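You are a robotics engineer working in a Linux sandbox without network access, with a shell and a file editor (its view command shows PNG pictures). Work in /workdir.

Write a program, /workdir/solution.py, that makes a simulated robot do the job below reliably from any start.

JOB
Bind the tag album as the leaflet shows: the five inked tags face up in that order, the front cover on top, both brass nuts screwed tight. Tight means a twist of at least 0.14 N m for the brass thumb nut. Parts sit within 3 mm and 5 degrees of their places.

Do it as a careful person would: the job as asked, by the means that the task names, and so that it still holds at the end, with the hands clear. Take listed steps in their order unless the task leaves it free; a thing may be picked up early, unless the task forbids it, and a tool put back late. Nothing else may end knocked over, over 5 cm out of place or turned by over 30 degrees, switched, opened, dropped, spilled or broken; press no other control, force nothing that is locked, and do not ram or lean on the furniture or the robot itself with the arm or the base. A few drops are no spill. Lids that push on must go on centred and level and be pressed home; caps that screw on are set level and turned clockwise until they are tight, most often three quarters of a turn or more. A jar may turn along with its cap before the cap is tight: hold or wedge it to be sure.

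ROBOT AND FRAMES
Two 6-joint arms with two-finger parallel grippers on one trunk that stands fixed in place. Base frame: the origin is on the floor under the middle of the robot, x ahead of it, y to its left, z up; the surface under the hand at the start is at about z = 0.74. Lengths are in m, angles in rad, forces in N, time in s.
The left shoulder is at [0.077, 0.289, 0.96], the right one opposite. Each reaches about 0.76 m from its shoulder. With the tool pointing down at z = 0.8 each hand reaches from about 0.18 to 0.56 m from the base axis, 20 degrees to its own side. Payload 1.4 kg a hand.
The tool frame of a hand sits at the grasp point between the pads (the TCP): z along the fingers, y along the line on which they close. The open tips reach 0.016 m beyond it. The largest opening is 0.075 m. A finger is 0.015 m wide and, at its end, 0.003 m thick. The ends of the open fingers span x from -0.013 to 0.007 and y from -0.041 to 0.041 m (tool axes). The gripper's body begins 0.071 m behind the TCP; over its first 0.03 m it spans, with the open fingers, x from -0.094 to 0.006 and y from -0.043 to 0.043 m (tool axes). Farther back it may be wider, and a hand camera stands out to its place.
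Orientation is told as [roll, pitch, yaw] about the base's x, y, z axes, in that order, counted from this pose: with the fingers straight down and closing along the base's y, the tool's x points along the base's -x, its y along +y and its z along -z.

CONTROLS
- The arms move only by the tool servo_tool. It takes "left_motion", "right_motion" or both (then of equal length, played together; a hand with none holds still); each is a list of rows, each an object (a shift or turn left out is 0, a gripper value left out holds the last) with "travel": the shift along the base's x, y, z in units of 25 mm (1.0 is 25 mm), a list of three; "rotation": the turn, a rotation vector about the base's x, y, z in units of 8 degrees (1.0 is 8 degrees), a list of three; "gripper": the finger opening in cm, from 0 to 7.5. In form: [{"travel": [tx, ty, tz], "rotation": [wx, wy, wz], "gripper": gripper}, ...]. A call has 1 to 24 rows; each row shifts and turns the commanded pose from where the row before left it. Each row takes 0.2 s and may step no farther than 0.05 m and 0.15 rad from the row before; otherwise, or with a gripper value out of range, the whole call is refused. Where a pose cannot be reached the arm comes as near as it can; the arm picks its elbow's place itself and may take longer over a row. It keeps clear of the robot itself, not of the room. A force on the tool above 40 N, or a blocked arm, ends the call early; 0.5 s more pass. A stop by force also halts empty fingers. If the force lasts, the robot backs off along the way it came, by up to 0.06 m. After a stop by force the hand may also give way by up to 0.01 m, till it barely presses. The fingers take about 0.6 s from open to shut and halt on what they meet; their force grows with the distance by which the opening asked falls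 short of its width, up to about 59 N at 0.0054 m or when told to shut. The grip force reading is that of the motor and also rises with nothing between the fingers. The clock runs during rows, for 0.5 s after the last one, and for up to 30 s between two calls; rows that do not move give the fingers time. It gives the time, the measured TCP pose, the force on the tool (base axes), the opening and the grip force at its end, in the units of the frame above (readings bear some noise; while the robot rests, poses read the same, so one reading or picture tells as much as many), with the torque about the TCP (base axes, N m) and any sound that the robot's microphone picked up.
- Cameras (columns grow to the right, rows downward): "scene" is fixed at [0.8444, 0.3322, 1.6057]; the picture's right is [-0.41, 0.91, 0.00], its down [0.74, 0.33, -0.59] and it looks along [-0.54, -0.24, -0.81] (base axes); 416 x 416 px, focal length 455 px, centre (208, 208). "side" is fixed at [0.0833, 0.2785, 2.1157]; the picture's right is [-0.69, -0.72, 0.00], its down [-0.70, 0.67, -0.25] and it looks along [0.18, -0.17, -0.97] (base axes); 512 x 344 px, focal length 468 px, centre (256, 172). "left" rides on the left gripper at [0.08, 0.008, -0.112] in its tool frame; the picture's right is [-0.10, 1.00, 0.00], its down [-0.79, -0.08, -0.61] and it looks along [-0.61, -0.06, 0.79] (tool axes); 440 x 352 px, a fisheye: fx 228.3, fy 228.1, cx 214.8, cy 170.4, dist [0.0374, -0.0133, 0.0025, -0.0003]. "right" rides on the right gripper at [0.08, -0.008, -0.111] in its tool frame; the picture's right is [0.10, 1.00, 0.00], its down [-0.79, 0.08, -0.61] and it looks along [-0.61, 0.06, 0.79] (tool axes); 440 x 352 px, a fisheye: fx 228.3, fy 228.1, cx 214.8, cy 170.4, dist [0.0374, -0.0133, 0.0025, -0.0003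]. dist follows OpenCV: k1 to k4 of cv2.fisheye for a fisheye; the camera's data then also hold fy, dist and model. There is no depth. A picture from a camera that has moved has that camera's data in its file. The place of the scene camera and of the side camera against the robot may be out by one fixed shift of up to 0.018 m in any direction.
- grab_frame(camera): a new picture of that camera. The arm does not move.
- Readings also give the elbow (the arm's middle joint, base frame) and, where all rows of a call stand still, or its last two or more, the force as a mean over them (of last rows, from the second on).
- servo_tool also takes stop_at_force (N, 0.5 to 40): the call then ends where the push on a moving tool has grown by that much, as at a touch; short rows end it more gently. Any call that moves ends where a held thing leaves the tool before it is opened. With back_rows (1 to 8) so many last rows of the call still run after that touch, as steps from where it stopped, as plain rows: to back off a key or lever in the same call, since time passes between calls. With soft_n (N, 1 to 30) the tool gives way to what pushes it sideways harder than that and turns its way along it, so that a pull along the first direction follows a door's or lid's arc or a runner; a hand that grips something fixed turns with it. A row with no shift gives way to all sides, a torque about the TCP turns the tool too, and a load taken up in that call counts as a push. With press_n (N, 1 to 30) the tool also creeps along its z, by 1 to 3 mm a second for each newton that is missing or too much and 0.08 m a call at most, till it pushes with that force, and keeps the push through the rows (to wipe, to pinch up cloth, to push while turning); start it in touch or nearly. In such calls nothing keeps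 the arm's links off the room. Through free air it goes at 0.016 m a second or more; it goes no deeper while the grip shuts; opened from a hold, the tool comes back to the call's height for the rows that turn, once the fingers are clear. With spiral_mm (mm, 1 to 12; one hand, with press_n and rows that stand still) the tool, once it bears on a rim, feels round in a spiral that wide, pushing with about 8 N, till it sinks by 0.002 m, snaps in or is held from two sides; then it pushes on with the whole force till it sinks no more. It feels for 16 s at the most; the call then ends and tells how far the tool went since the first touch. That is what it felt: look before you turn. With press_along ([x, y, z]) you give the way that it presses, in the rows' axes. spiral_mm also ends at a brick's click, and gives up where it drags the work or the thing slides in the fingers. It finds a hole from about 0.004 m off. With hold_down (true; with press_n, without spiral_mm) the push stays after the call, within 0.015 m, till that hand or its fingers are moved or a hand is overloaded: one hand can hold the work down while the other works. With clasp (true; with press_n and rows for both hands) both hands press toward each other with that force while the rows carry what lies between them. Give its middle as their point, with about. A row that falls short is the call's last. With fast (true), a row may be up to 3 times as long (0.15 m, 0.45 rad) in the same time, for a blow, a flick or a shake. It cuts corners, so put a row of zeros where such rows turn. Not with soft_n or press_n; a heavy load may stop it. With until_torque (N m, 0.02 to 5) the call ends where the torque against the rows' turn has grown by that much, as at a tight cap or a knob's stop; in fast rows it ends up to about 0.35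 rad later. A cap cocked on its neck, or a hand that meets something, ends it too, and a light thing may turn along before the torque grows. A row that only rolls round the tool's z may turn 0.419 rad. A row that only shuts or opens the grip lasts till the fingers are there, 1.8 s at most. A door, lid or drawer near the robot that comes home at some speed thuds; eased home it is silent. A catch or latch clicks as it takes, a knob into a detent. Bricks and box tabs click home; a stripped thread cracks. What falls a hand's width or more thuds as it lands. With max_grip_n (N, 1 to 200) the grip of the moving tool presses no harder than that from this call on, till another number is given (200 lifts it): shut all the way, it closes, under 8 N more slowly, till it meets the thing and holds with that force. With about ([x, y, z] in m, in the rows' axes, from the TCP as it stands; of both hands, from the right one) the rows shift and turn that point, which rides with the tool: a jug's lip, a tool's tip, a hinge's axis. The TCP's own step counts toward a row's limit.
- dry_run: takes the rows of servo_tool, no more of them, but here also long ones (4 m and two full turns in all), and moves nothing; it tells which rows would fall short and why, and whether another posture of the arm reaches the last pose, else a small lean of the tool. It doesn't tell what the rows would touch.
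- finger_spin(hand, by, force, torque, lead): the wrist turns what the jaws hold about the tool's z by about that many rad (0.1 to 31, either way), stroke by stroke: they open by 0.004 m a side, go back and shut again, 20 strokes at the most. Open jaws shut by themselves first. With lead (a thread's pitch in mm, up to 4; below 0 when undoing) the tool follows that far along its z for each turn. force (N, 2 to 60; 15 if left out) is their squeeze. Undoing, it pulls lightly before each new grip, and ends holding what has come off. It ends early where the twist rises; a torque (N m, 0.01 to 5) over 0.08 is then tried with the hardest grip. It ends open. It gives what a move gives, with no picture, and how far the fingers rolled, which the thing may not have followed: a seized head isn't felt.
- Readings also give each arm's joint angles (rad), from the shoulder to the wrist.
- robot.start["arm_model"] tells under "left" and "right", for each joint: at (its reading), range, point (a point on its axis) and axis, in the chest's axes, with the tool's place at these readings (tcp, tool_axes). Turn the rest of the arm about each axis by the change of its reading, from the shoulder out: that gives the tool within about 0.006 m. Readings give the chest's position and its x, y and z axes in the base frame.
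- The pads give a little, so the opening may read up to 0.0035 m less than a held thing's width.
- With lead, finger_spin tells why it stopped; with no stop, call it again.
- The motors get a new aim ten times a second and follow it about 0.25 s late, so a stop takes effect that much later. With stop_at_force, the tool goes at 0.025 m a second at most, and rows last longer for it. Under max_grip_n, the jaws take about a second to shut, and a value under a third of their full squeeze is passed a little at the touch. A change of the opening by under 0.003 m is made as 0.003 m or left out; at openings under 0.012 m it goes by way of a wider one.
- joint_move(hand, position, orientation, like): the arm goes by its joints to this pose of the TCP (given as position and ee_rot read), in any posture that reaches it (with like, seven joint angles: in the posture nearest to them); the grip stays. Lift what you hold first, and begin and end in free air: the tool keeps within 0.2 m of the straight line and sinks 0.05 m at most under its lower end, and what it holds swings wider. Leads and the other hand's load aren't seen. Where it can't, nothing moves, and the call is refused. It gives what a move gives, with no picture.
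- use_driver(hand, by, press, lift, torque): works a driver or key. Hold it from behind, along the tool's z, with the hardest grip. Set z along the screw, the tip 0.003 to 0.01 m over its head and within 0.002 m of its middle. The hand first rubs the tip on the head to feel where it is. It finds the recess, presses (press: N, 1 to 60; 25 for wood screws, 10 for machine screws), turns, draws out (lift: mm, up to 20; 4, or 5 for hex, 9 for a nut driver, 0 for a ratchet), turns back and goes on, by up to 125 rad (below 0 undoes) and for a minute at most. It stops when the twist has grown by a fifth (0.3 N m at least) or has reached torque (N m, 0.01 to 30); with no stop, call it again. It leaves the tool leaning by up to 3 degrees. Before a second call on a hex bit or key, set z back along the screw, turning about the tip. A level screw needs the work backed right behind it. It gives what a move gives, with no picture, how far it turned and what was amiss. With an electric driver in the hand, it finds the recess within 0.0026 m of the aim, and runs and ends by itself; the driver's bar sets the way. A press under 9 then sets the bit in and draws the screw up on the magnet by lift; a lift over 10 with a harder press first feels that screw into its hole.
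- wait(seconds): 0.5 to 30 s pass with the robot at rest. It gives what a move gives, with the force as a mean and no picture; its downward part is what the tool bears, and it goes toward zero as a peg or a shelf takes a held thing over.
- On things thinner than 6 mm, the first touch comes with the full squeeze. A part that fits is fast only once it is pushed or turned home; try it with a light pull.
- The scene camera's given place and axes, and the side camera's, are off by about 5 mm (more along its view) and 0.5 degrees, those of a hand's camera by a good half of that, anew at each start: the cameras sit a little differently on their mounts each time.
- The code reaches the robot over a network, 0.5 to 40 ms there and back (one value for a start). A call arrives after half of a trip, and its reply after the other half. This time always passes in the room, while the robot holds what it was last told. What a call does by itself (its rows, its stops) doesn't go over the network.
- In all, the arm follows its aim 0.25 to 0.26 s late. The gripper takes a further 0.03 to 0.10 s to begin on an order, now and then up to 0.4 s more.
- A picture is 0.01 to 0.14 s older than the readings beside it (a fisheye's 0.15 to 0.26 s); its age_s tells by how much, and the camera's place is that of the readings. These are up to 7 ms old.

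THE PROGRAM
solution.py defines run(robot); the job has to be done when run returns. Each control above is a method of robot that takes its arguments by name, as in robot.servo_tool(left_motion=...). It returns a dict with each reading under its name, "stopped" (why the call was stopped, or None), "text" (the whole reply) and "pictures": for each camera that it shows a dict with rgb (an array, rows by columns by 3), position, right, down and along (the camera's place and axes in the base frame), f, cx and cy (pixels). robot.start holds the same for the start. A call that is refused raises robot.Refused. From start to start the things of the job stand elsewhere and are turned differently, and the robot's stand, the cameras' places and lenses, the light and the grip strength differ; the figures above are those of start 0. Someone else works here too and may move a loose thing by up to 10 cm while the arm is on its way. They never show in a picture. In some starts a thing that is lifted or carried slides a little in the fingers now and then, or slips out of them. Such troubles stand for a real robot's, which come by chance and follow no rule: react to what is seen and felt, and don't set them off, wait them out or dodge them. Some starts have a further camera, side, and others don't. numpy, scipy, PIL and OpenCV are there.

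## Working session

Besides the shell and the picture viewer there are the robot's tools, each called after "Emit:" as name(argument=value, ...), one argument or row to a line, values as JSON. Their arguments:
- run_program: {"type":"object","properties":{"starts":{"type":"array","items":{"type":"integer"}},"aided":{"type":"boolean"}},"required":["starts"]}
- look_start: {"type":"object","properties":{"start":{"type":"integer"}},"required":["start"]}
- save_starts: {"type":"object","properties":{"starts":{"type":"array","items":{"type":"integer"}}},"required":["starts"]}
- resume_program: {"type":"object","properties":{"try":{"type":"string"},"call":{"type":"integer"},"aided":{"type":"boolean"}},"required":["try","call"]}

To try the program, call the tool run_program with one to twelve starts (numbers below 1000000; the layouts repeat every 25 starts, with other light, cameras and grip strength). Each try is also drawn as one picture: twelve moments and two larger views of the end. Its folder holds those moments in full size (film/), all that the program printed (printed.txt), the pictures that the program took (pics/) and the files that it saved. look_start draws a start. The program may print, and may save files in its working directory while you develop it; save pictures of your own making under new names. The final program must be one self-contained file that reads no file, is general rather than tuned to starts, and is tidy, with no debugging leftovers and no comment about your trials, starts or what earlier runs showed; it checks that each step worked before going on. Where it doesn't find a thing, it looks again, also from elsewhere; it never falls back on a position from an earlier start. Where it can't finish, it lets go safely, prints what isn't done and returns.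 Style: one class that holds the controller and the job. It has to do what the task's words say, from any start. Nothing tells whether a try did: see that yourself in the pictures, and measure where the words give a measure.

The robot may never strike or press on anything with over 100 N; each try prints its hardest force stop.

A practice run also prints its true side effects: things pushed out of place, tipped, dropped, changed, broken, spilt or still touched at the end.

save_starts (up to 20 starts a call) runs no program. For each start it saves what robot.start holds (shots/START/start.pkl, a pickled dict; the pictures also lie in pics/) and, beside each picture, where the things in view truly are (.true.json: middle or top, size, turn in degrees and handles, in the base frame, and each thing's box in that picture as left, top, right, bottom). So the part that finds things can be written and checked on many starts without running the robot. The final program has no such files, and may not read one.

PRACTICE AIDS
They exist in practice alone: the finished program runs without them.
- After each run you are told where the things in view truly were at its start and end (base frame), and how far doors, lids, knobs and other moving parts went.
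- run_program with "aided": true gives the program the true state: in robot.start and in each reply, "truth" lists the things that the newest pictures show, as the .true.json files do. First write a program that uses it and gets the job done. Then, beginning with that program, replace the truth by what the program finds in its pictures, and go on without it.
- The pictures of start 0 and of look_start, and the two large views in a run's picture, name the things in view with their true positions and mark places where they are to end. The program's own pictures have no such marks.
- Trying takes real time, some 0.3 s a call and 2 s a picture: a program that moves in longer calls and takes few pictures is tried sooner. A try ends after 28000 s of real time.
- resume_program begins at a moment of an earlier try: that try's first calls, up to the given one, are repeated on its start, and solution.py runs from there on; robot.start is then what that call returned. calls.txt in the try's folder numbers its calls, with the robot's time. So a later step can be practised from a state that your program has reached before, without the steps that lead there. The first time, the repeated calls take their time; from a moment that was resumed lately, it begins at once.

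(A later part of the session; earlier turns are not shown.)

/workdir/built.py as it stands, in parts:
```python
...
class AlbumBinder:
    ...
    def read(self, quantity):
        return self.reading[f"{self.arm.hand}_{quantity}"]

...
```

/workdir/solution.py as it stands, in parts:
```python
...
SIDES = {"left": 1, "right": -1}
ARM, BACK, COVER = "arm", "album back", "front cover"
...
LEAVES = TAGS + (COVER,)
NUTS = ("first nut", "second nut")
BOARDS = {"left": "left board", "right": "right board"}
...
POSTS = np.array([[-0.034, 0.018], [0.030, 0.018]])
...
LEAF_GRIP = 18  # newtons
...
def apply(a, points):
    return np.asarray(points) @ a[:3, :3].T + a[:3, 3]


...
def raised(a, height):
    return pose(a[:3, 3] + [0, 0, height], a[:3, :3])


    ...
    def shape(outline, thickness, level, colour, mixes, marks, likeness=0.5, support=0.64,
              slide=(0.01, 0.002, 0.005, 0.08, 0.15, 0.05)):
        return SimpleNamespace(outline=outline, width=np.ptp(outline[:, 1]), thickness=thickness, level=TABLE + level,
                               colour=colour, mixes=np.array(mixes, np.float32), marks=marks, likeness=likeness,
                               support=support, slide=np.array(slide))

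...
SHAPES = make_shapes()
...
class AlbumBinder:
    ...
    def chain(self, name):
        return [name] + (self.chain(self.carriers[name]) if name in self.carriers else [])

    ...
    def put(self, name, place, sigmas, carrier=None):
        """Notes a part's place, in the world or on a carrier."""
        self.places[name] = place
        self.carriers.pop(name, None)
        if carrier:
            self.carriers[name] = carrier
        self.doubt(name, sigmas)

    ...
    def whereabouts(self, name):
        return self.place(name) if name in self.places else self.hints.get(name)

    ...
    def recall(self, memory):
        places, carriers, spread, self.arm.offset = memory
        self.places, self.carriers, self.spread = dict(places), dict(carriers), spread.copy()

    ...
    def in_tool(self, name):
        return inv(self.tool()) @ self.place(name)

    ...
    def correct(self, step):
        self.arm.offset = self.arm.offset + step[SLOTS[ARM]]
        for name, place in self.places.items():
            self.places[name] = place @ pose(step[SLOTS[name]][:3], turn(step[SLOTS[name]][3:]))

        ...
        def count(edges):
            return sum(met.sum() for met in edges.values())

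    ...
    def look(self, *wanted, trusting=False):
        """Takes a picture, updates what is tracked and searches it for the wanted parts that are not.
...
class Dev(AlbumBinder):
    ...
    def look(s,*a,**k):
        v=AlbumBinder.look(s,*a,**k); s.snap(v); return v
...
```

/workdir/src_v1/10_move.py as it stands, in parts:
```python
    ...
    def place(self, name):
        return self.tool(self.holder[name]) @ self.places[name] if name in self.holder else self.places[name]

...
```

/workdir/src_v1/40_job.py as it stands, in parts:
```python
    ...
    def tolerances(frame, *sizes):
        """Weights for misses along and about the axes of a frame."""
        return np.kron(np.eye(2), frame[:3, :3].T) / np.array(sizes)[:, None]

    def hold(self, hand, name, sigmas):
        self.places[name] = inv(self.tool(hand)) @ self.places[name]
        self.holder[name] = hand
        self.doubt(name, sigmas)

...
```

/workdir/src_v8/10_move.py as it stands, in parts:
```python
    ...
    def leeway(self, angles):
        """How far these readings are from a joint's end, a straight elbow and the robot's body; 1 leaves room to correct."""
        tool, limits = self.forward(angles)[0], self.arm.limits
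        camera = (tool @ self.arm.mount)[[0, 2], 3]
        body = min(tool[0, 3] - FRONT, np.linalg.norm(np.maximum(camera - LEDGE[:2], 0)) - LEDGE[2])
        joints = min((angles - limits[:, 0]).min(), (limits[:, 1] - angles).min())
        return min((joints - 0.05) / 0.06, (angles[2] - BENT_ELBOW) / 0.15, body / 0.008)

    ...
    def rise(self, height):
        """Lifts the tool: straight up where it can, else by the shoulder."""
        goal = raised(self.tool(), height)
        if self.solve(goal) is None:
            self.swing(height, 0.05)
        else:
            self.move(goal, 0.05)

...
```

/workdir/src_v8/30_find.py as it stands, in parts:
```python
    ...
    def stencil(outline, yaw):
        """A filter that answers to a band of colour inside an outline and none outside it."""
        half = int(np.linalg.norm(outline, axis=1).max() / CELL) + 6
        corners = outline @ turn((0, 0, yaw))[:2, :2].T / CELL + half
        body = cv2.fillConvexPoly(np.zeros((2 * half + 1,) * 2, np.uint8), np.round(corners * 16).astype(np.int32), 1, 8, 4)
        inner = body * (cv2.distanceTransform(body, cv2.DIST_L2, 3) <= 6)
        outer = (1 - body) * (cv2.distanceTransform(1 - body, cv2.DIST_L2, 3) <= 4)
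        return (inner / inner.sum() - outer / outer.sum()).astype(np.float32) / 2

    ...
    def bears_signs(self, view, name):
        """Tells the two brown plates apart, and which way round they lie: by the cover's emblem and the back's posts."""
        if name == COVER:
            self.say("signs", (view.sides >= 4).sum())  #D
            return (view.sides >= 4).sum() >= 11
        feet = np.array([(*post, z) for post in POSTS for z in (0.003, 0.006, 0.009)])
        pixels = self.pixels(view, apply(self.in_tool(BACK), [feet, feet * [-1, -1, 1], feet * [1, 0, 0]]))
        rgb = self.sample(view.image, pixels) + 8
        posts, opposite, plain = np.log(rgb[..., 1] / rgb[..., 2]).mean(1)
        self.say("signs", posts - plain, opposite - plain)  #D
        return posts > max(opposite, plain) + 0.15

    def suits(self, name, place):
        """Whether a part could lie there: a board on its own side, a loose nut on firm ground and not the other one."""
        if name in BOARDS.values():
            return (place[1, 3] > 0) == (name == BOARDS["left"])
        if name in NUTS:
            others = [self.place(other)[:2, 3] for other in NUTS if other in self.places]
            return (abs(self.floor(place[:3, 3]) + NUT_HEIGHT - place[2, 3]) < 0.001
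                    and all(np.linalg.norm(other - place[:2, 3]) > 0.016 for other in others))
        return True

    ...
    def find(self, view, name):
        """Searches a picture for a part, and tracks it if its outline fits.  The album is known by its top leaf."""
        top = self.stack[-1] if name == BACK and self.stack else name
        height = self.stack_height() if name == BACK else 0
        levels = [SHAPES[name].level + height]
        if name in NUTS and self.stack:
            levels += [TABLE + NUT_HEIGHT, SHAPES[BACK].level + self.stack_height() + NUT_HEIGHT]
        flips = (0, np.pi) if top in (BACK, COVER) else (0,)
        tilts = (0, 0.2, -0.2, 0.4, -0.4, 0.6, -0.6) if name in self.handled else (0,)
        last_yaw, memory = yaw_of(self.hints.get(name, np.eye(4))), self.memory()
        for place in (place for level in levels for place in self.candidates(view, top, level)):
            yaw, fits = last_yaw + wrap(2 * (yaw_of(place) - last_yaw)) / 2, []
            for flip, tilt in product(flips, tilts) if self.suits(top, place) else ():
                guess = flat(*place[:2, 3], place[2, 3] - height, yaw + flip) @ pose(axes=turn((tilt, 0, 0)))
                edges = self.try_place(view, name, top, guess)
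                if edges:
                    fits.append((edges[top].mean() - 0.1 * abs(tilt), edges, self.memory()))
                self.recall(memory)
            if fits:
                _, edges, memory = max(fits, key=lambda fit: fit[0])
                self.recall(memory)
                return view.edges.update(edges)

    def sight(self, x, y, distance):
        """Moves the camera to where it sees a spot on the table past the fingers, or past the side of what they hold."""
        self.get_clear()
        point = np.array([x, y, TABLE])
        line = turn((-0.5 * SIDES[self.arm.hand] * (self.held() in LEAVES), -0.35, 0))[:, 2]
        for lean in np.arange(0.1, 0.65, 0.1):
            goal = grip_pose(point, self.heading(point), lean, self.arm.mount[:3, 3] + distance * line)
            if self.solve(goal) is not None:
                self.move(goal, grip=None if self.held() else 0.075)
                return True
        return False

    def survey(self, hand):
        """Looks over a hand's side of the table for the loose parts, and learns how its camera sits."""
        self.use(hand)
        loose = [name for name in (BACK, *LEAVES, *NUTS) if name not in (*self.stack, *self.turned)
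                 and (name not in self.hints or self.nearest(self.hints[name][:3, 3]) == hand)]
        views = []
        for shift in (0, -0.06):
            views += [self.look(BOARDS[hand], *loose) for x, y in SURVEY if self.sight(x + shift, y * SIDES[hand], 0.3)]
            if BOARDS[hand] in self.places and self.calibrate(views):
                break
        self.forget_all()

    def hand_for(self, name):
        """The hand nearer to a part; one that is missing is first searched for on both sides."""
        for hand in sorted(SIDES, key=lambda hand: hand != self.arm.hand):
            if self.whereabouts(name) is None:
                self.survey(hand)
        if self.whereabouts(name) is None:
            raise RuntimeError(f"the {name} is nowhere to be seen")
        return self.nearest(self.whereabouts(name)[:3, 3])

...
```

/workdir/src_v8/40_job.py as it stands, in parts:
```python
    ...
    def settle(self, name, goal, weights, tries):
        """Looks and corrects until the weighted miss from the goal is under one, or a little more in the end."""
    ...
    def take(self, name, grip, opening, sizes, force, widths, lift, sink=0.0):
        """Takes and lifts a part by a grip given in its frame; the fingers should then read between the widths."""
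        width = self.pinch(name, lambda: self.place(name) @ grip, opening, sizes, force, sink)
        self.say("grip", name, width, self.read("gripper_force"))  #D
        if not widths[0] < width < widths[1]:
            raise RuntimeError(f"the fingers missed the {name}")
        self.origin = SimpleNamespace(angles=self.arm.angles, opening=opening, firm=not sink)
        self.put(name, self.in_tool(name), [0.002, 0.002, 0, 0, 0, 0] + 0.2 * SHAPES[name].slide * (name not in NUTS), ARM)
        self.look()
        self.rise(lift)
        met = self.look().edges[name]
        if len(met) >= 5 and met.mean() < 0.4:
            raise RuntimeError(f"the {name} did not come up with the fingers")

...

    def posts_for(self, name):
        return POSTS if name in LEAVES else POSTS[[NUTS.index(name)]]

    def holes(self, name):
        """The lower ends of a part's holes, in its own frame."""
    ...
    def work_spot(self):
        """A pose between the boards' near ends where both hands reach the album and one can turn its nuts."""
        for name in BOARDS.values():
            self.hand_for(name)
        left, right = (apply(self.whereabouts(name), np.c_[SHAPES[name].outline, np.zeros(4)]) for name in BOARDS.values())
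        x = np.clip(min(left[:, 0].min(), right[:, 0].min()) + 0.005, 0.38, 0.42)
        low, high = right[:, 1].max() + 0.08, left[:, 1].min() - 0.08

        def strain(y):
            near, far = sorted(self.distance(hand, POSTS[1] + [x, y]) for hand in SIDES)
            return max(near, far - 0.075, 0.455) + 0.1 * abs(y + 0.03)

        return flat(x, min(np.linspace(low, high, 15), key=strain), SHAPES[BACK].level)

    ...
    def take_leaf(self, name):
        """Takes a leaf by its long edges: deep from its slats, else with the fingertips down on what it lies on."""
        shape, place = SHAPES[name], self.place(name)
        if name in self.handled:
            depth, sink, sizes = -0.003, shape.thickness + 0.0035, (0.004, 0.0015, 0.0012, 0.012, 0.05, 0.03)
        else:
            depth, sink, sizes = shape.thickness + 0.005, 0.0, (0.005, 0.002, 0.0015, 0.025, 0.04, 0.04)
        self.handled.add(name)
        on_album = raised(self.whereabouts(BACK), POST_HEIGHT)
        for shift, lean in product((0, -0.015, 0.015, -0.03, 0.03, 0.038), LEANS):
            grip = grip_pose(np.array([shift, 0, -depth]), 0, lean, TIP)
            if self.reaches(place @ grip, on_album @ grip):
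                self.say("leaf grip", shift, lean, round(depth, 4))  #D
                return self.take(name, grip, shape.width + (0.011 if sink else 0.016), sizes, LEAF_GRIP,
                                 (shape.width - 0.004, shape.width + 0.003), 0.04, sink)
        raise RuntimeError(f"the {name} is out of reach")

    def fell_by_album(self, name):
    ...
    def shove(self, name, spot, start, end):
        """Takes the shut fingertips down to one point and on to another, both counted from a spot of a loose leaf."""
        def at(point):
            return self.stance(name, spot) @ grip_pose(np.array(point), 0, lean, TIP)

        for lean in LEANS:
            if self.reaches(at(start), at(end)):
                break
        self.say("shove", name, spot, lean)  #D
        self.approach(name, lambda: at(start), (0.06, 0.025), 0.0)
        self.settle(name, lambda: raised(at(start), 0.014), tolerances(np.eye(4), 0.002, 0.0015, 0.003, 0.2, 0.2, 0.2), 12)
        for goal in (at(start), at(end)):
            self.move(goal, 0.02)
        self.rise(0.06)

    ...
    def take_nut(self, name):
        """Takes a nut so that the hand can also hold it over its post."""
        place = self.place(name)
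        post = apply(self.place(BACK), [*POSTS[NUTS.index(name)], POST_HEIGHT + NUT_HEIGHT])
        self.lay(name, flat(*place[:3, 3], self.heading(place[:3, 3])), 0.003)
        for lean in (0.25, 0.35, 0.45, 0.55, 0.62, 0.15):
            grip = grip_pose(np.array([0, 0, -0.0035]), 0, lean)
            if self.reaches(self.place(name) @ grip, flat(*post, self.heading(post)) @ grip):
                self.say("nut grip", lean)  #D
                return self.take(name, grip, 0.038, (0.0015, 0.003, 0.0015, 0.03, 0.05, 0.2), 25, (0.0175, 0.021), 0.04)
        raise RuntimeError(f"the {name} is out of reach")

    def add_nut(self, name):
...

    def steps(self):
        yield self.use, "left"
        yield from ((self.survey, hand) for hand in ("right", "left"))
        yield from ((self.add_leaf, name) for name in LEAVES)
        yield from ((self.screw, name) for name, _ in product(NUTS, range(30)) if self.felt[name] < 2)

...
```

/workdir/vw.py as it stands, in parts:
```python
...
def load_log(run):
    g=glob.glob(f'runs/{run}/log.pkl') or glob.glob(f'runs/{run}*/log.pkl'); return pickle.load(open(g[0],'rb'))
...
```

View /workdir/runs/041_start23/film.png

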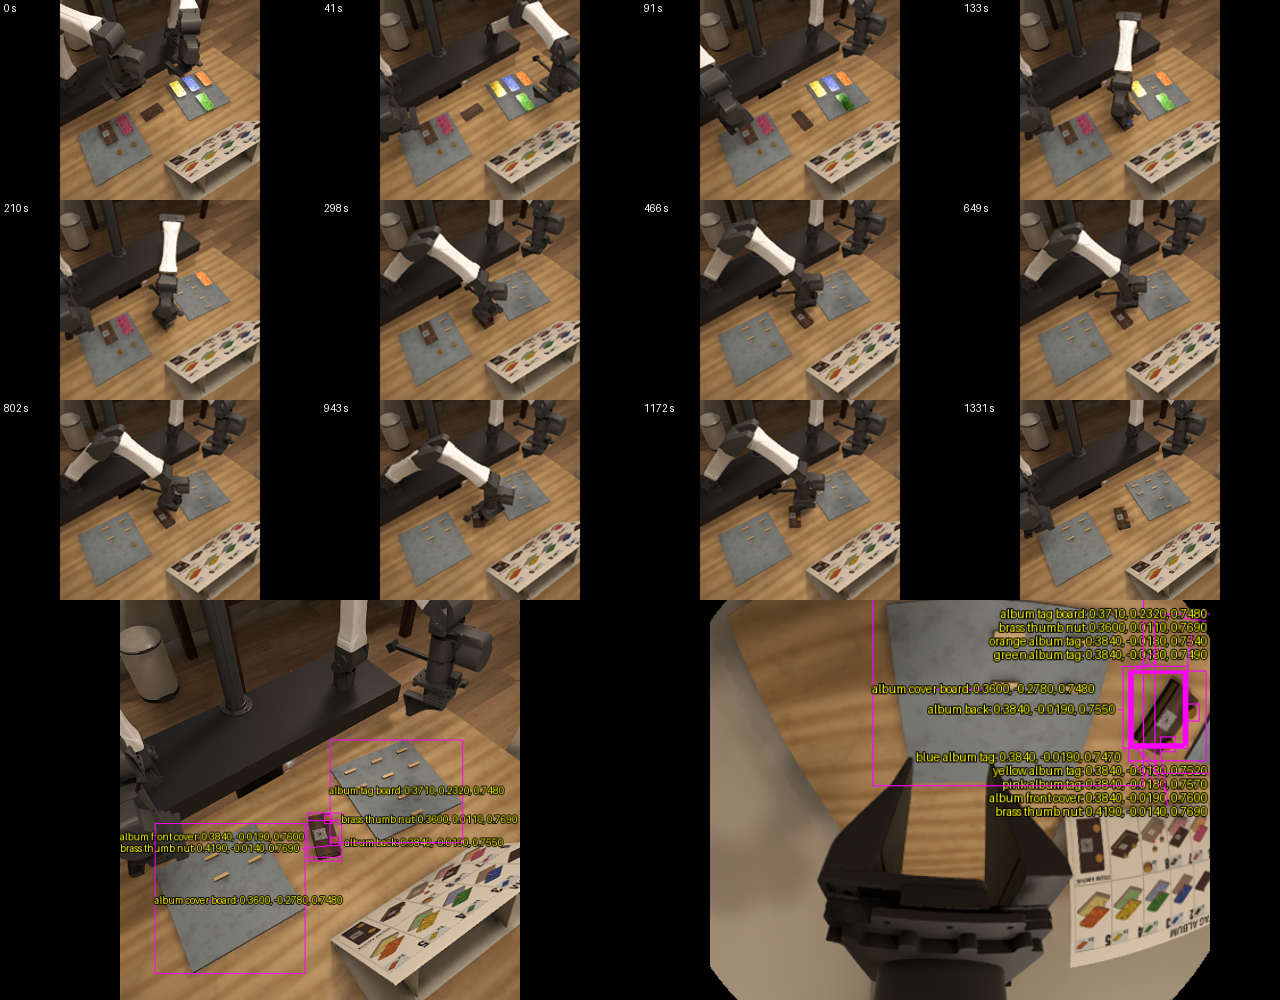

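```bash
cd /workdir; export OMP_NUM_THREADS=1; for f in runs/0[23]*/notes.txt runs/04*/notes.txt; do n=$(grep -c calibrate $f); if [ $n -gt 2 ]; then echo $f $n $(grep MISHAP $f | head -2 | cut -c1-80); fi; done; python - <<'E'
from vw import *
# hints after the first two surveys against the truth
seen=set()
for f in sorted(glob.glob('runs/0[234]*/notes.txt'),reverse=True):
    run=f.split('/')[1]; lines=open(f).read().split('\n')
    k=[l for l in lines if '== add_leaf blue' in l]
    if not k or not any('== survey left' in l for l in lines): continue
    s=int(run.split('start')[1])
    if s in seen: continue
    seen.add(s)
    i=int(k[0].split()[0])
    try: L=load_log(run)
    except Exception as e: continue
    j=max(n for n in range(i+1) if isinstance(L[n][3],dict)); st=L[j][3]['state']
    H={**st['hints'],**st['places']}; T={}
    for e in L[:j+1]:
        for t in e[2].get('truth',[]): T.setdefault(t['name'],set()).add(tuple(t['centre'][:2]))
    names={'album back':'album back','front cover':'album front cover','first nut':'brass thumb nut','second nut':'brass thumb nut',**{c+' tag':c+' album tag' for c in('blue','green','yellow','orange','pink')}}
    out=[]
    for n,t in names.items():
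        if n not in H: out.append(n+' MISSING'); continue
        if t in T:
            d=min(np.linalg.norm(H[n][:2,3]-c) for c in T[t])
            if d>0.04: out.append('%s off %.3f at %s'%(n,d,H[n][:2,3].round(2)))
    print(run,s%25,out) if out else None
print(len(seen),sorted({s%25 for s in seen}))
E
```

```text
runs/029_start26/notes.txt 7 663 944s r MISHAP the hand does not come to rest at the album back 666 948s r MISHAP the album back is not where it was
runs/029_start32/notes.txt 9 568 844s r MISHAP the hand does not come to rest at the album back 571 848s r MISHAP the album back is not where it was
runs/032_start6/notes.txt 18 24 205s r MISHAP the blue tag is no longer where it was 76 300s r MISHAP the blue tag is no longer where it was
runs/036_start13/notes.txt 16 113 174s l MISHAP dropped green tag 168 256s r MISHAP the album back is no longer where it was
runs/036_start3/notes.txt 14 70 112s l MISHAP dropped blue tag 138 205s r MISHAP the right arm stopped early (stopped in row 6 (right hand): th
runs/038_start13/notes.txt 6 119 179s l MISHAP dropped green tag 304 437s l MISHAP dropped orange tag
runs/038_start16/notes.txt 3 134 184s l MISHAP dropped green tag 209 298s l MISHAP dropped yellow tag
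runs/038_start22/notes.txt 16 107 162s l MISHAP dropped blue tag 143 227s r MISHAP the blue tag is not where it was
runs/038_start9/notes.txt 14 77 120s l MISHAP dropped blue tag 161 235s l MISHAP dropped green tag
runs/040_start14/notes.txt 5 261 313s l MISHAP the hand does not come to rest at the album back 382 442s l MISHAP the orange tag does not go onto the posts
runs/040_start17/notes.txt 11 314 380s r MISHAP the first nut is not where it was 340 410s r MISHAP dropped first nut
runs/040_start19/notes.txt 9 371 439s r MISHAP dropped first nut 443 528s r MISHAP the second nut is not where it was
runs/040_start2/notes.txt 9 319 363s r MISHAP dropped first nut 332 385s l MISHAP the first nut is out of reach
runs/040_start21/notes.txt 15 297 365s r MISHAP dropped first nut 374 447s r MISHAP the hand does not come to rest at the second nut
runs/040_start8/notes.txt 13 326 382s r MISHAP dropped first nut 428 485s r MISHAP the hand does not come to rest at the album back
runs/041_start23/notes.txt 4 259 324s r MISHAP the front cover is no longer where it was
041_start23 23 ['front cover off 0.411 at [ 0.66 -0.08]']
031_start6 6 ['blue tag off 0.062 at [0.25 0.23]']
029_start31 6 ['blue tag off 0.044 at [0.27 0.23]', 'orange tag off 0.050 at [0.27 0.31]']
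026_start56 6 ['blue tag off 0.049 at [0.27 0.23]', 'orange tag off 0.055 at [0.26 0.31]']
53 [0, 1, 2, 3, 4, 5, 6, 7, 8, 9, 10, 11, 12, 13, 14, 15, 16, 17, 18, 19, 20, 21, 22, 23, 24]
```

```bash
cd /workdir; python - <<'E'
import re
def sub(f,a,b):
    s=open(f).read(); assert s.count(a)==1,(f,a,s.count(a)); open(f,'w').write(s.replace(a,b))
F='src/30_find.py'
sub(F,'''        body = cv2.fillConvexPoly(np.zeros((2 * half + 1,) * 2, np.uint8), np.round(corners * 16).astype(np.int32), 1, 8, 4)
''','''        body = np.zeros((2 * half + 1,) * 2, np.uint8)
        cv2.fillConvexPoly(body, np.round(corners * 16).astype(np.int32), 1, shift=4)
''')
sub(F,'''        """Tells the two brown plates apart, and which way round they lie: by the cover's emblem and the back's posts."""''',
'''        """Tells the brown plates apart, and which way round they lie: by the cover's emblem and the back's posts."""''')
sub(F,'''        """Whether a part could lie there: a board on its own side, a loose nut on firm ground and not the other one."""
        if name in BOARDS.values():
            return (place[1, 3] > 0) == (name == BOARDS["left"])
''','''        """Whether a part could lie there.

        A board is on its own side, and a loose nut on firm ground and apart from the other one.  What seems to lie
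        well beyond the boards is a drawing on the leaflet.
        """
        if name in BOARDS.values():
            return (place[1, 3] > 0) == (name == BOARDS["left"])
        boards = [board[0, 3] for board in map(self.whereabouts, BOARDS.values()) if board is not None]
        if boards and place[0, 3] > max(boards) + 0.2:
            return False
''')
sub(F,'''                self.recall(memory)
                return view.edges.update(edges)
''','''                self.recall(memory)
                view.edges.update(edges)
                return
''')
sub(F,'''        """Moves the camera to where it sees a spot on the table past the fingers, or past the side of what they hold."""''',
'''        """Moves the camera to see a spot on the table past the fingers or their load; tells whether it got there."""''')
sub(F,'''    def survey(self, hand):
        """Looks over a hand's side of the table for the loose parts, and learns how its camera sits."""''',
'''    def survey(self, hand, ahead=0.0):
        """Looks over a hand's side of the table for the loose parts, and learns how its camera sits."""''')
sub(F,'''        for shift in (0, -0.06):
''','''        for shift in (ahead, ahead - 0.06):
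''')
sub(F,'''        """The hand nearer to a part; one that is missing is first searched for on both sides."""
        for hand in sorted(SIDES, key=lambda hand: hand != self.arm.hand):
            if self.whereabouts(name) is None:
                self.survey(hand)
''','''        """The hand nearer to a part; one that is missing is first searched for on both sides, near and far."""
        for ahead, hand in product((0, -0.09, 0.03), sorted(SIDES, key=lambda hand: hand != self.arm.hand)):
            if self.whereabouts(name) is None:
                self.survey(hand, ahead)
''')
F='src/10_move.py'
sub(F,'''        """How far these readings are from a joint's end, a straight elbow and the robot's body; 1 leaves room to correct."""''',
'''        """How far these readings are from a joint's end, a straight elbow and the robot's body; 1 is ample."""''')
F='src/40_job.py'
sub(F,'''        self.put(name, self.in_tool(name), [0.002, 0.002, 0, 0, 0, 0] + 0.2 * SHAPES[name].slide * (name not in NUTS), ARM)
        self.look()
        self.rise(lift)
        met = self.look().edges[name]
''','''        slide = 0.2 * SHAPES[name].slide * (name not in NUTS)
        self.put(name, self.in_tool(name), slide + [0.002, 0.002, 0, 0, 0, 0], ARM)
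        self.look()
        self.rise(lift)
        met = np.concatenate([met for other, met in self.look().edges.items() if name in self.chain(other)])
''')
sub(F,'''    def posts_for(self, name):
        return POSTS if name in LEAVES else POSTS[[NUTS.index(name)]]

''','''    def posts_for(self, name):  #D
        return POSTS if name in LEAVES else POSTS[[NUTS.index(name)]]  #D
#D
''')
sub(F,'''        left, right = (apply(self.whereabouts(name), np.c_[SHAPES[name].outline, np.zeros(4)]) for name in BOARDS.values())
''','''        left, right = (apply(self.whereabouts(name), np.c_[SHAPES[name].outline, np.zeros(4)])
                       for name in BOARDS.values())
''')
sub(F,'''        self.settle(name, lambda: raised(at(start), 0.014), tolerances(np.eye(4), 0.002, 0.0015, 0.003, 0.2, 0.2, 0.2), 12)
''','''        weights = tolerances(np.eye(4), 0.002, 0.0015, 0.003, 0.2, 0.2, 0.2)
        self.settle(name, lambda: raised(at(start), 0.014), weights, 12)
''')
sub(F,'''                return self.take(name, grip, shape.width + (0.011 if sink else 0.016), sizes, LEAF_GRIP,
                                 (shape.width - 0.004, shape.width + 0.003), 0.04, sink)
''','''                self.take(name, grip, shape.width + (0.011 if sink else 0.016), sizes, LEAF_GRIP,
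                          (shape.width - 0.004, shape.width + 0.003), 0.04, sink)
                return
''')
sub(F,'''                return self.take(name, grip, 0.038, (0.0015, 0.003, 0.0015, 0.03, 0.05, 0.2), 25, (0.0175, 0.021), 0.04)
''','''                self.take(name, grip, 0.038, (0.0015, 0.003, 0.0015, 0.03, 0.05, 0.2), 25, (0.0175, 0.021), 0.04)
                return
''')
sub(F,'''    def steps(self):
        yield self.use, "left"
''','''    def steps(self):
        """The job's steps in order; each nut gets strokes until it has been felt tight in two grips."""
        yield self.use, "left"
''')
E
python mk.py final; awk 'length>120{print FNR": "length}' solution.py; grep -n "say\|#D\|strips" solution.py; wc -l solution.py; python -c "import solution"; python -m pyflakes solution.py 2>&1 | head; python -m pycodestyle --max-line-length=120 solution.py 2>&1 | head
```

```text
949:        sizes say how exactly the tool has to stand.
1414 solution.py
python3.13: No module named pyflakes
python3.13: No module named pycodestyle
```

Emit:
run_program(
  starts=[100,101,102,103,104,105,106,107,108,109,110,111],
)

```text
start 100: the program ran to its end; ended at 1259 s after 854 calls; force stops 0; side effects: none; picture: runs/042_start100/film.png
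truly, at the start (base frame, m): album back middle [0.459, -0.012, 0.755], turned 113.0 degrees; blue album tag middle [0.346, 0.252, 0.757], turned -86.0 degrees; green album tag middle [0.483, 0.263, 0.757], turned -86.0 degrees; yellow album tag middle [0.352, 0.167, 0.757], turned -86.0 degrees; orange album tag middle [0.339, 0.338, 0.757], turned -86.0 degrees; pink album tag middle [0.363, -0.149, 0.757], turned -101.0 degrees; album front cover middle [0.347, -0.234, 0.758], turned -101.0 degrees; brass thumb nut middle [0.49, -0.189, 0.754], turned 150.0 degrees; brass thumb nut middle [0.458, -0.246, 0.754], turned 79.0 degrees; album cover board middle [0.407, -0.246, 0.748], turned -101.0 degrees; album tag board middle [0.407, 0.257, 0.748], turned -86.0 degrees; album leaflet middle [0.725, 0.075, 0.873], turned -94.0 degrees
truly, at the end (base frame, m): album back middle [0.368, -0.019, 0.755], turned -123.0 degrees; blue album tag middle [0.368, -0.019, 0.747], turned -123.0 degrees; green album tag middle [0.368, -0.019, 0.749], turned -123.0 degrees; yellow album tag middle [0.368, -0.019, 0.752], turned -123.0 degrees; orange album tag middle [0.368, -0.019, 0.754], turned -123.0 degrees; pink album tag middle [0.368, -0.019, 0.757], turned -123.0 degrees; album front cover middle [0.368, -0.019, 0.76], turned -123.0 degrees; brass thumb nut middle [0.35, 0.014, 0.769], turned 102.0 degrees; brass thumb nut middle [0.403, -0.021, 0.769], turned 47.0 degrees; album tag board middle [0.407, 0.257, 0.748], turned -86.0 degrees; album cover board middle [0.407, -0.246, 0.748], turned -101.0 degrees
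The album is bound and both nuts are tight.

start 101: the program ran to its end; ended at 1278 s after 863 calls; force stops 0; side effects: none; picture: runs/042_start101/film.png
truly, at the start (base frame, m): album back middle [0.489, 0.073, 0.755], turned -8.0 degrees; blue album tag middle [0.488, 0.315, 0.757], turned -90.0 degrees; green album tag middle [0.626, 0.315, 0.757], turned -90.0 degrees; yellow album tag middle [0.488, 0.229, 0.757], turned -90.0 degrees; orange album tag middle [0.488, 0.401, 0.757], turned -90.0 degrees; pink album tag middle [0.491, -0.118, 0.757], turned -79.0 degrees; album front cover middle [0.508, -0.202, 0.758], turned -79.0 degrees; brass thumb nut middle [0.602, -0.102, 0.754], turned 101.0 degrees; brass thumb nut middle [0.616, -0.171, 0.754], turned 101.0 degrees; album cover board middle [0.569, -0.19, 0.748], turned -79.0 degrees; album tag board middle [0.55, 0.315, 0.748], turned -90.0 degrees
truly, at the end (base frame, m): album back middle [0.42, 0.061, 0.755], turned -119.0 degrees; blue album tag middle [0.42, 0.061, 0.747], turned -119.0 degrees; green album tag middle [0.42, 0.061, 0.749], turned -119.0 degrees; yellow album tag middle [0.42, 0.061, 0.752], turned -119.0 degrees; orange album tag middle [0.42, 0.062, 0.754], turned -119.0 degrees; pink album tag middle [0.42, 0.062, 0.757], turned -119.0 degrees; album front cover middle [0.42, 0.062, 0.76], turned -119.0 degrees; brass thumb nut middle [0.399, 0.093, 0.769], turned 65.0 degrees; brass thumb nut middle [0.455, 0.063, 0.769], turned 67.0 degrees; album tag board middle [0.55, 0.315, 0.748], turned -90.0 degrees; album cover board middle [0.569, -0.19, 0.748], turned -79.0 degrees
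The album is bound and both nuts are tight.

start 102: the program ran to its end; ended at 1228 s after 828 calls; force stops 0; side effects: none; picture: runs/042_start102/film.png
truly, at the start (base frame, m): album back middle [0.394, 0.023, 0.755], turned -46.0 degrees; blue album tag middle [0.36, 0.294, 0.757], turned -103.0 degrees; green album tag middle [0.495, 0.263, 0.757], turned -103.0 degrees; yellow album tag middle [0.341, 0.21, 0.757], turned -103.0 degrees; orange album tag middle [0.379, 0.378, 0.757], turned -103.0 degrees; pink album tag middle [0.359, -0.132, 0.757], turned -97.0 degrees; album front cover middle [0.348, -0.217, 0.758], turned -97.0 degrees; brass thumb nut middle [0.469, -0.152, 0.754], turned 83.0 degrees; brass thumb nut middle [0.46, -0.222, 0.754], turned 83.0 degrees; album tag board middle [0.421, 0.28, 0.748], turned -103.0 degrees; album cover board middle [0.409, -0.225, 0.748], turned -97.0 degrees
truly, at the end (base frame, m): album back middle [0.375, -0.007, 0.755], turned -151.0 degrees; blue album tag middle [0.375, -0.007, 0.747], turned -150.0 degrees; green album tag middle [0.376, -0.008, 0.749], turned -150.0 degrees; yellow album tag middle [0.375, -0.007, 0.752], turned -150.0 degrees; orange album tag middle [0.375, -0.007, 0.754], turned -150.0 degrees; pink album tag middle [0.376, -0.007, 0.757], turned -151.0 degrees; album front cover middle [0.376, -0.007, 0.76], turned -151.0 degrees; brass thumb nut middle [0.375, 0.031, 0.769], turned 8.0 degrees; brass thumb nut middle [0.406, -0.025, 0.769], turned 32.0 degrees; album tag board middle [0.421, 0.28, 0.748], turned -103.0 degrees; album cover board middle [0.41, -0.225, 0.748], turned -97.0 degrees
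Mishap: the second nut is not where it was.
The album is bound and both nuts are tight.

start 103: the program ran to its end; ended at 1208 s after 825 calls; force stops 0; side effects: none; picture: runs/042_start103/film.png
truly, at the start (base frame, m): album back middle [0.485, 0.03, 0.755], turned -139.0 degrees; blue album tag middle [0.35, 0.269, 0.757], turned -92.0 degrees; green album tag middle [0.487, 0.264, 0.757], turned -92.0 degrees; yellow album tag middle [0.346, 0.184, 0.757], turned -92.0 degrees; orange album tag middle [0.353, 0.355, 0.757], turned -92.0 degrees; pink album tag middle [0.365, -0.101, 0.757], turned -96.0 degrees; album front cover middle [0.356, -0.186, 0.758], turned -96.0 degrees; brass thumb nut middle [0.475, -0.118, 0.754], turned 84.0 degrees; brass thumb nut middle [0.468, -0.188, 0.754], turned 84.0 degrees; album tag board middle [0.412, 0.267, 0.748], turned -92.0 degrees; album cover board middle [0.417, -0.193, 0.748], turned -96.0 degrees; album leaflet middle [0.736, 0.136, 0.873], turned -95.0 degrees
truly, at the end (base frame, m): album back middle [0.38, 0.034, 0.755], turned -109.0 degrees; blue album tag middle [0.38, 0.034, 0.747], turned -109.0 degrees; green album tag middle [0.38, 0.034, 0.749], turned -109.0 degrees; yellow album tag middle [0.38, 0.034, 0.752], turned -109.0 degrees; orange album tag middle [0.38, 0.034, 0.754], turned -109.0 degrees; pink album tag middle [0.38, 0.035, 0.757], turned -109.0 degrees; album front cover middle [0.38, 0.035, 0.76], turned -109.0 degrees; brass thumb nut middle [0.354, 0.062, 0.769], turned 55.0 degrees; brass thumb nut middle [0.414, 0.041, 0.769], turned 75.0 degrees; album tag board middle [0.412, 0.267, 0.748], turned -92.0 degrees; album cover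 board middle [0.417, -0.193, 0.748], turned -96.0 degrees
The album is bound and both nuts are tight.

start 104: the program ran to its end; ended at 1368 s after 922 calls; force stops 0; side effects: none; picture: runs/042_start104/film.png
truly, at the start (base frame, m): album back middle [0.462, -0.103, 0.755], turned 89.0 degrees; blue album tag middle [0.44, 0.213, 0.757], turned -88.0 degrees; green album tag middle [0.578, 0.217, 0.757], turned -88.0 degrees; yellow album tag middle [0.443, 0.127, 0.757], turned -88.0 degrees; orange album tag middle [0.438, 0.299, 0.757], turned -88.0 degrees; pink album tag middle [0.416, -0.256, 0.757], turned -85.0 degrees; album front cover middle [0.424, -0.342, 0.758], turned -85.0 degrees; brass thumb nut middle [0.515, -0.24, 0.754], turned -104.0 degrees; brass thumb nut middle [0.531, -0.306, 0.754], turned 80.0 degrees; album tag board middle [0.502, 0.215, 0.748], turned -88.0 degrees; album cover board middle [0.486, -0.336, 0.748], turned -85.0 degrees
truly, at the end (base frame, m): album back middle [0.369, -0.022, 0.755], turned -118.0 degrees; blue album tag middle [0.369, -0.022, 0.747], turned -118.0 degrees; green album tag middle [0.369, -0.022, 0.749], turned -118.0 degrees; yellow album tag middle [0.369, -0.022, 0.752], turned -118.0 degrees; orange album tag middle [0.369, -0.022, 0.754], turned -118.0 degrees; pink album tag middle [0.369, -0.022, 0.757], turned -118.0 degrees; album front cover middle [0.369, -0.022, 0.76], turned -118.0 degrees; brass thumb nut middle [0.404, -0.02, 0.769], turned -143.0 degrees; brass thumb nut middle [0.348, 0.01, 0.769], turned 57.0 degrees; album cover board middle [0.486, -0.336, 0.748], turned -85.0 degrees; album tag board middle [0.502, 0.215, 0.748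], turned -88.0 degrees
Mishap: the left arm stopped early (stopped in row 8 (left hand): the held thing left the tool; the commanded pose is now the measured one).
The album is bound and both nuts are tight.

start 105: the program ran to its end; ended at 1218 s after 833 calls; force stops 0; side effects: none; picture: runs/042_start105/film.png
truly, at the start (base frame, m): album back middle [0.394, -0.055, 0.755], turned -101.0 degrees; blue album tag middle [0.348, 0.189, 0.757], turned -79.0 degrees; green album tag middle [0.483, 0.217, 0.757], turned -79.0 degrees; yellow album tag middle [0.365, 0.105, 0.757], turned -79.0 degrees; orange album tag middle [0.331, 0.274, 0.757], turned -79.0 degrees; pink album tag middle [0.37, -0.242, 0.757], turned -97.0 degrees; album front cover middle [0.36, -0.327, 0.758], turned -97.0 degrees; brass thumb nut middle [0.481, -0.261, 0.754], turned 83.0 degrees; brass thumb nut middle [0.483, -0.315, 0.754], turned 160.0 degrees; album cover board middle [0.422, -0.335, 0.748], turned -97.0 degrees; album tag board middle [0.408, 0.202, 0.748], turned -79.0 degrees; album leaflet middle [0.696, -0.079, 0.873], turned -85.0 degrees
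truly, at the end (base frame, m): album back middle [0.381, -0.047, 0.755], turned -119.0 degrees; blue album tag middle [0.381, -0.047, 0.747], turned -119.0 degrees; green album tag middle [0.381, -0.047, 0.749], turned -119.0 degrees; yellow album tag middle [0.381, -0.047, 0.752], turned -119.0 degrees; orange album tag middle [0.381, -0.047, 0.754], turned -119.0 degrees; pink album tag middle [0.381, -0.047, 0.757], turned -119.0 degrees; album front cover middle [0.381, -0.047, 0.76], turned -119.0 degrees; brass thumb nut middle [0.36, -0.015, 0.769], turned 60.0 degrees; brass thumb nut middle [0.416, -0.046, 0.769], turned 135.0 degrees; album cover board middle [0.422, -0.335, 0.748], turned -97.0 degrees; album tag board middle [0.408, 0.202, 0.748], turned -79.0 degrees
The album is bound and both nuts are tight.

start 106: the program ran to its end; ended at 1264 s after 842 calls; force stops 0; side effects: none; picture: runs/042_start106/film.png
truly, at the start (base frame, m): album back middle [0.321, 0.014, 0.755], turned 68.0 degrees; blue album tag middle [0.31, 0.25, 0.757], turned -90.0 degrees; green album tag middle [0.448, 0.249, 0.757], turned -90.0 degrees; yellow album tag middle [0.31, 0.164, 0.757], turned -90.0 degrees; orange album tag middle [0.311, 0.336, 0.757], turned -90.0 degrees; pink album tag middle [0.335, -0.189, 0.757], turned -89.0 degrees; album front cover middle [0.336, -0.275, 0.758], turned -89.0 degrees; brass thumb nut middle [0.447, -0.193, 0.754], turned 91.0 degrees; brass thumb nut middle [0.448, -0.263, 0.754], turned 91.0 degrees; album cover board middle [0.398, -0.274, 0.748], turned -89.0 degrees; album tag board middle [0.372, 0.25, 0.748], turned -90.0 degrees; album leaflet middle [0.664, 0.106,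 0.873], turned -77.0 degrees
truly, at the end (base frame, m): album back middle [0.416, -0.045, 0.755], turned -126.0 degrees; blue album tag middle [0.417, -0.045, 0.747], turned -125.0 degrees; green album tag middle [0.416, -0.045, 0.749], turned -125.0 degrees; yellow album tag middle [0.416, -0.045, 0.752], turned -125.0 degrees; orange album tag middle [0.415, -0.045, 0.754], turned -125.0 degrees; pink album tag middle [0.416, -0.044, 0.757], turned -125.0 degrees; album front cover middle [0.416, -0.045, 0.76], turned -125.0 degrees; brass thumb nut middle [0.399, -0.01, 0.769], turned 52.0 degrees; brass thumb nut middle [0.451, -0.048, 0.769], turned 60.0 degrees; album tag board middle [0.372, 0.25, 0.748], turned -90.0 degrees; album cover board middle [0.398, -0.274, 0.748], turned -89.0 degrees; album leaflet middle [0.664, 0.106, 0.873], turned -77.0 degrees
The album is bound and both nuts are tight.

start 107: the program ran to its end; ended at 1222 s after 810 calls; force stops 0; side effects: none; picture: runs/042_start107/film.png
truly, at the start (base frame, m): album back middle [0.495, -0.047, 0.755], turned 106.0 degrees; blue album tag middle [0.509, 0.211, 0.757], turned -89.0 degrees; green album tag middle [0.647, 0.213, 0.757], turned -89.0 degrees; yellow album tag middle [0.51, 0.125, 0.757], turned -89.0 degrees; orange album tag middle [0.507, 0.297, 0.757], turned -89.0 degrees; pink album tag middle [0.523, -0.247, 0.757], turned -87.0 degrees; album front cover middle [0.526, -0.333, 0.758], turned -87.0 degrees; brass thumb nut middle [0.635, -0.248, 0.754], turned 93.0 degrees; brass thumb nut middle [0.638, -0.318, 0.754], turned 93.0 degrees; album cover board middle [0.588, -0.33, 0.748], turned -87.0 degrees; album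 tag board middle [0.571, 0.212, 0.748], turned -89.0 degrees
truly, at the end (base frame, m): album back middle [0.424, -0.081, 0.755], turned -130.0 degrees; blue album tag middle [0.424, -0.081, 0.747], turned -130.0 degrees; green album tag middle [0.424, -0.081, 0.749], turned -130.0 degrees; yellow album tag middle [0.424, -0.081, 0.752], turned -130.0 degrees; orange album tag middle [0.424, -0.08, 0.754], turned -130.0 degrees; pink album tag middle [0.424, -0.081, 0.757], turned -130.0 degrees; album front cover middle [0.424, -0.081, 0.76], turned -131.0 degrees; brass thumb nut middle [0.41, -0.045, 0.769], turned 48.0 degrees; brass thumb nut middle [0.458, -0.087, 0.769], turned 56.0 degrees; album tag board middle [0.571, 0.212, 0.748], turned -89.0 degrees; album cover board middle [0.588, -0.33, 0.748], turned -87.0 degrees
The album is bound and both nuts are tight.

start 108: the program ran to its end; ended at 1265 s after 852 calls; force stops 0; side effects: none; picture: runs/042_start108/film.png
truly, at the start (base frame, m): album back middle [0.411, 0.06, 0.755], turned 80.0 degrees; blue album tag middle [0.345, 0.26, 0.757], turned -86.0 degrees; green album tag middle [0.483, 0.268, 0.757], turned -86.0 degrees; yellow album tag middle [0.35, 0.174, 0.757], turned -86.0 degrees; orange album tag middle [0.339, 0.345, 0.757], turned -86.0 degrees; pink album tag middle [0.373, -0.163, 0.757], turned -89.0 degrees; album front cover middle [0.374, -0.249, 0.758], turned -89.0 degrees; brass thumb nut middle [0.485, -0.167, 0.754], turned 91.0 degrees; brass thumb nut middle [0.491, -0.218, 0.754], turned 152.0 degrees; album tag board middle [0.407, 0.264, 0.748], turned -86.0 degrees; album cover board middle [0.436, -0.248, 0.748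], turned -89.0 degrees
truly, at the end (base frame, m): album back middle [0.361, -0.042, 0.755], turned -133.0 degrees; blue album tag middle [0.361, -0.042, 0.747], turned -134.0 degrees; green album tag middle [0.361, -0.042, 0.749], turned -134.0 degrees; yellow album tag middle [0.36, -0.042, 0.752], turned -134.0 degrees; orange album tag middle [0.361, -0.041, 0.754], turned -133.0 degrees; pink album tag middle [0.361, -0.041, 0.757], turned -133.0 degrees; album front cover middle [0.36, -0.041, 0.76], turned -133.0 degrees; brass thumb nut middle [0.395, -0.049, 0.769], turned 53.0 degrees; brass thumb nut middle [0.348, -0.006, 0.769], turned 101.0 degrees; album tag board middle [0.407, 0.264, 0.748], turned -86.0 degrees; album cover board middle [0.436, -0.248, 0.748], turned -89.0 degrees
Mishap: the left arm stopped early (stopped in row 6 (left hand): the held thing left the tool; the commanded pose is now the measured one).
The album is bound and both nuts are tight.

start 109: the program ran to its end; ended at 1259 s after 848 calls; force stops 0; side effects: none; picture: runs/042_start109/film.png
truly, at the start (base frame, m): album back middle [0.548, 0.065, 0.755], turned 122.0 degrees; blue album tag middle [0.457, 0.311, 0.757], turned -86.0 degrees; green album tag middle [0.595, 0.32, 0.757], turned -86.0 degrees; yellow album tag middle [0.463, 0.225, 0.757], turned -86.0 degrees; orange album tag middle [0.451, 0.397, 0.757], turned -86.0 degrees; pink album tag middle [0.468, -0.114, 0.757], turned -108.0 degrees; album front cover middle [0.441, -0.195, 0.758], turned -108.0 degrees; brass thumb nut middle [0.572, -0.154, 0.754], turned 72.0 degrees; brass thumb nut middle [0.551, -0.221, 0.754], turned 72.0 degrees; album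 cover board middle [0.5, -0.215, 0.748], turned -108.0 degrees; album tag board middle [0.519, 0.315, 0.748], turned -86.0 degrees
truly, at the end (base frame, m): album back middle [0.373, 0.039, 0.755], turned -100.0 degrees; blue album tag middle [0.373, 0.039, 0.747], turned -99.0 degrees; green album tag middle [0.373, 0.039, 0.749], turned -99.0 degrees; yellow album tag middle [0.373, 0.039, 0.752], turned -99.0 degrees; orange album tag middle [0.373, 0.039, 0.754], turned -99.0 degrees; pink album tag middle [0.372, 0.039, 0.757], turned -100.0 degrees; album front cover middle [0.372, 0.039, 0.76], turned -100.0 degrees; brass thumb nut middle [0.405, 0.052, 0.769], turned 31.0 degrees; brass thumb nut middle [0.342, 0.062, 0.769], turned 68.0 degrees; album cover board middle [0.5, -0.215, 0.748], turned -108.0 degrees; album tag board middle [0.519, 0.315, 0.748], turned -86.0 degrees
The album is bound and both nuts are tight.

start 110: the program ran to its end; ended at 1230 s after 838 calls; force stops 0; side effects: none; picture: runs/042_start110/film.png
truly, at the start (base frame, m): album back middle [0.338, 0.039, 0.755], turned 64.0 degrees; blue album tag middle [0.349, 0.258, 0.757], turned -85.0 degrees; green album tag middle [0.487, 0.269, 0.757], turned -85.0 degrees; yellow album tag middle [0.356, 0.172, 0.757], turned -85.0 degrees; orange album tag middle [0.343, 0.344, 0.757], turned -85.0 degrees; pink album tag middle [0.358, -0.155, 0.757], turned -87.0 degrees; album front cover middle [0.363, -0.241, 0.758], turned -87.0 degrees; brass thumb nut middle [0.485, -0.159, 0.754], turned -46.0 degrees; brass thumb nut middle [0.474, -0.225, 0.754], turned 93.0 degrees; album tag board middle [0.411, 0.263, 0.748], turned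 -85.0 degrees; album cover board middle [0.425, -0.238, 0.748], turned -87.0 degrees; album leaflet middle [0.689, 0.008, 0.873], turned -93.0 degrees
truly, at the end (base frame, m): album back middle [0.362, -0.013, 0.755], turned -127.0 degrees; blue album tag middle [0.361, -0.013, 0.747], turned -127.0 degrees; green album tag middle [0.361, -0.013, 0.749], turned -127.0 degrees; yellow album tag middle [0.361, -0.013, 0.752], turned -127.0 degrees; orange album tag middle [0.362, -0.013, 0.754], turned -127.0 degrees; pink album tag middle [0.361, -0.013, 0.757], turned -127.0 degrees; album front cover middle [0.361, -0.013, 0.76], turned -127.0 degrees; brass thumb nut middle [0.396, -0.017, 0.769], turned -111.0 degrees; brass thumb nut middle [0.345, 0.022, 0.769], turned 45.0 degrees; album cover board middle [0.425, -0.238, 0.748], turned -87.0 degrees; album tag board middle [0.411, 0.263, 0.748], turned -85.0 degrees
The album is bound and both nuts are tight.

start 111: the program ran to its end; ended at 1209 s after 810 calls; force stops 0; side effects: none; picture: runs/042_start111/film.png
truly, at the start (base frame, m): album back middle [0.465, -0.083, 0.755], turned 97.0 degrees; blue album tag middle [0.342, 0.143, 0.757], turned -88.0 degrees; green album tag middle [0.48, 0.149, 0.757], turned -88.0 degrees; yellow album tag middle [0.346, 0.057, 0.757], turned -88.0 degrees; orange album tag middle [0.338, 0.229, 0.757], turned -88.0 degrees; pink album tag middle [0.348, -0.285, 0.757], turned -94.0 degrees; album front cover middle [0.342, -0.371, 0.758], turned -94.0 degrees; brass thumb nut middle [0.446, -0.294, 0.754], turned 54.0 degrees; brass thumb nut middle [0.455, -0.368, 0.754], turned 86.0 degrees; album tag board middle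 [0.404, 0.146, 0.748], turned -88.0 degrees; album cover board middle [0.404, -0.375, 0.748], turned -94.0 degrees; album leaflet middle [0.699, -0.141, 0.873], turned -102.0 degrees
truly, at the end (base frame, m): album back middle [0.385, -0.058, 0.755], turned -116.0 degrees; blue album tag middle [0.386, -0.058, 0.747], turned -115.0 degrees; green album tag middle [0.386, -0.058, 0.749], turned -115.0 degrees; yellow album tag middle [0.386, -0.058, 0.752], turned -115.0 degrees; orange album tag middle [0.386, -0.058, 0.754], turned -115.0 degrees; pink album tag middle [0.386, -0.058, 0.757], turned -115.0 degrees; album front cover middle [0.386, -0.058, 0.76], turned -115.0 degrees; brass thumb nut middle [0.42, -0.055, 0.769], turned 28.0 degrees; brass thumb nut middle [0.363, -0.027, 0.769], turned 75.0 degrees; album cover board middle [0.404, -0.375, 0.748], turned -94.0 degrees; album tag board middle [0.404, 0.146, 0.748], turned -88.0 degrees; album leaflet middle [0.699, -0.141, 0.873], turned -102.0 degrees
The album is bound and both nuts are tight.
```

```bash
cd /workdir; ls runs/042_start104 runs/042_start104/film; ls runs/042_start104/pics | wc -l; tail -12 runs/042_start104/calls.txt | cut -c1-250; grep -n "left the tool" runs/042_start10[48]/calls.txt | cut -c1-250; du -sh runs; df -h . | tail -1
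```

```text
runs/042_start104:
calls.txt
film
film.png
pics
printed.txt
solution.py

runs/042_start104/film:
00_0s.png
01_54s.png
02_91s.png
03_147s.png
04_207s.png
05_323s.png
06_449s.png
07_661s.png
08_772s.png
09_952s.png
10_1116s.png
11_1368s.png
792
911 1352.5 s servo_tool
912 1352.5 s grab_frame
913 1354.3 s servo_tool
914 1354.3 s grab_frame
915 1356.2 s servo_tool
916 1356.2 s grab_frame
917 1357.8 s servo_tool
918 1359.2 s servo_tool
919 1359.2 s grab_frame
920 1361.4 s servo_tool
921 1366.8 s servo_tool
922 1367.5 s servo_tool
15G	runs
/dev/vda        252G   17G   66G  20% /
```

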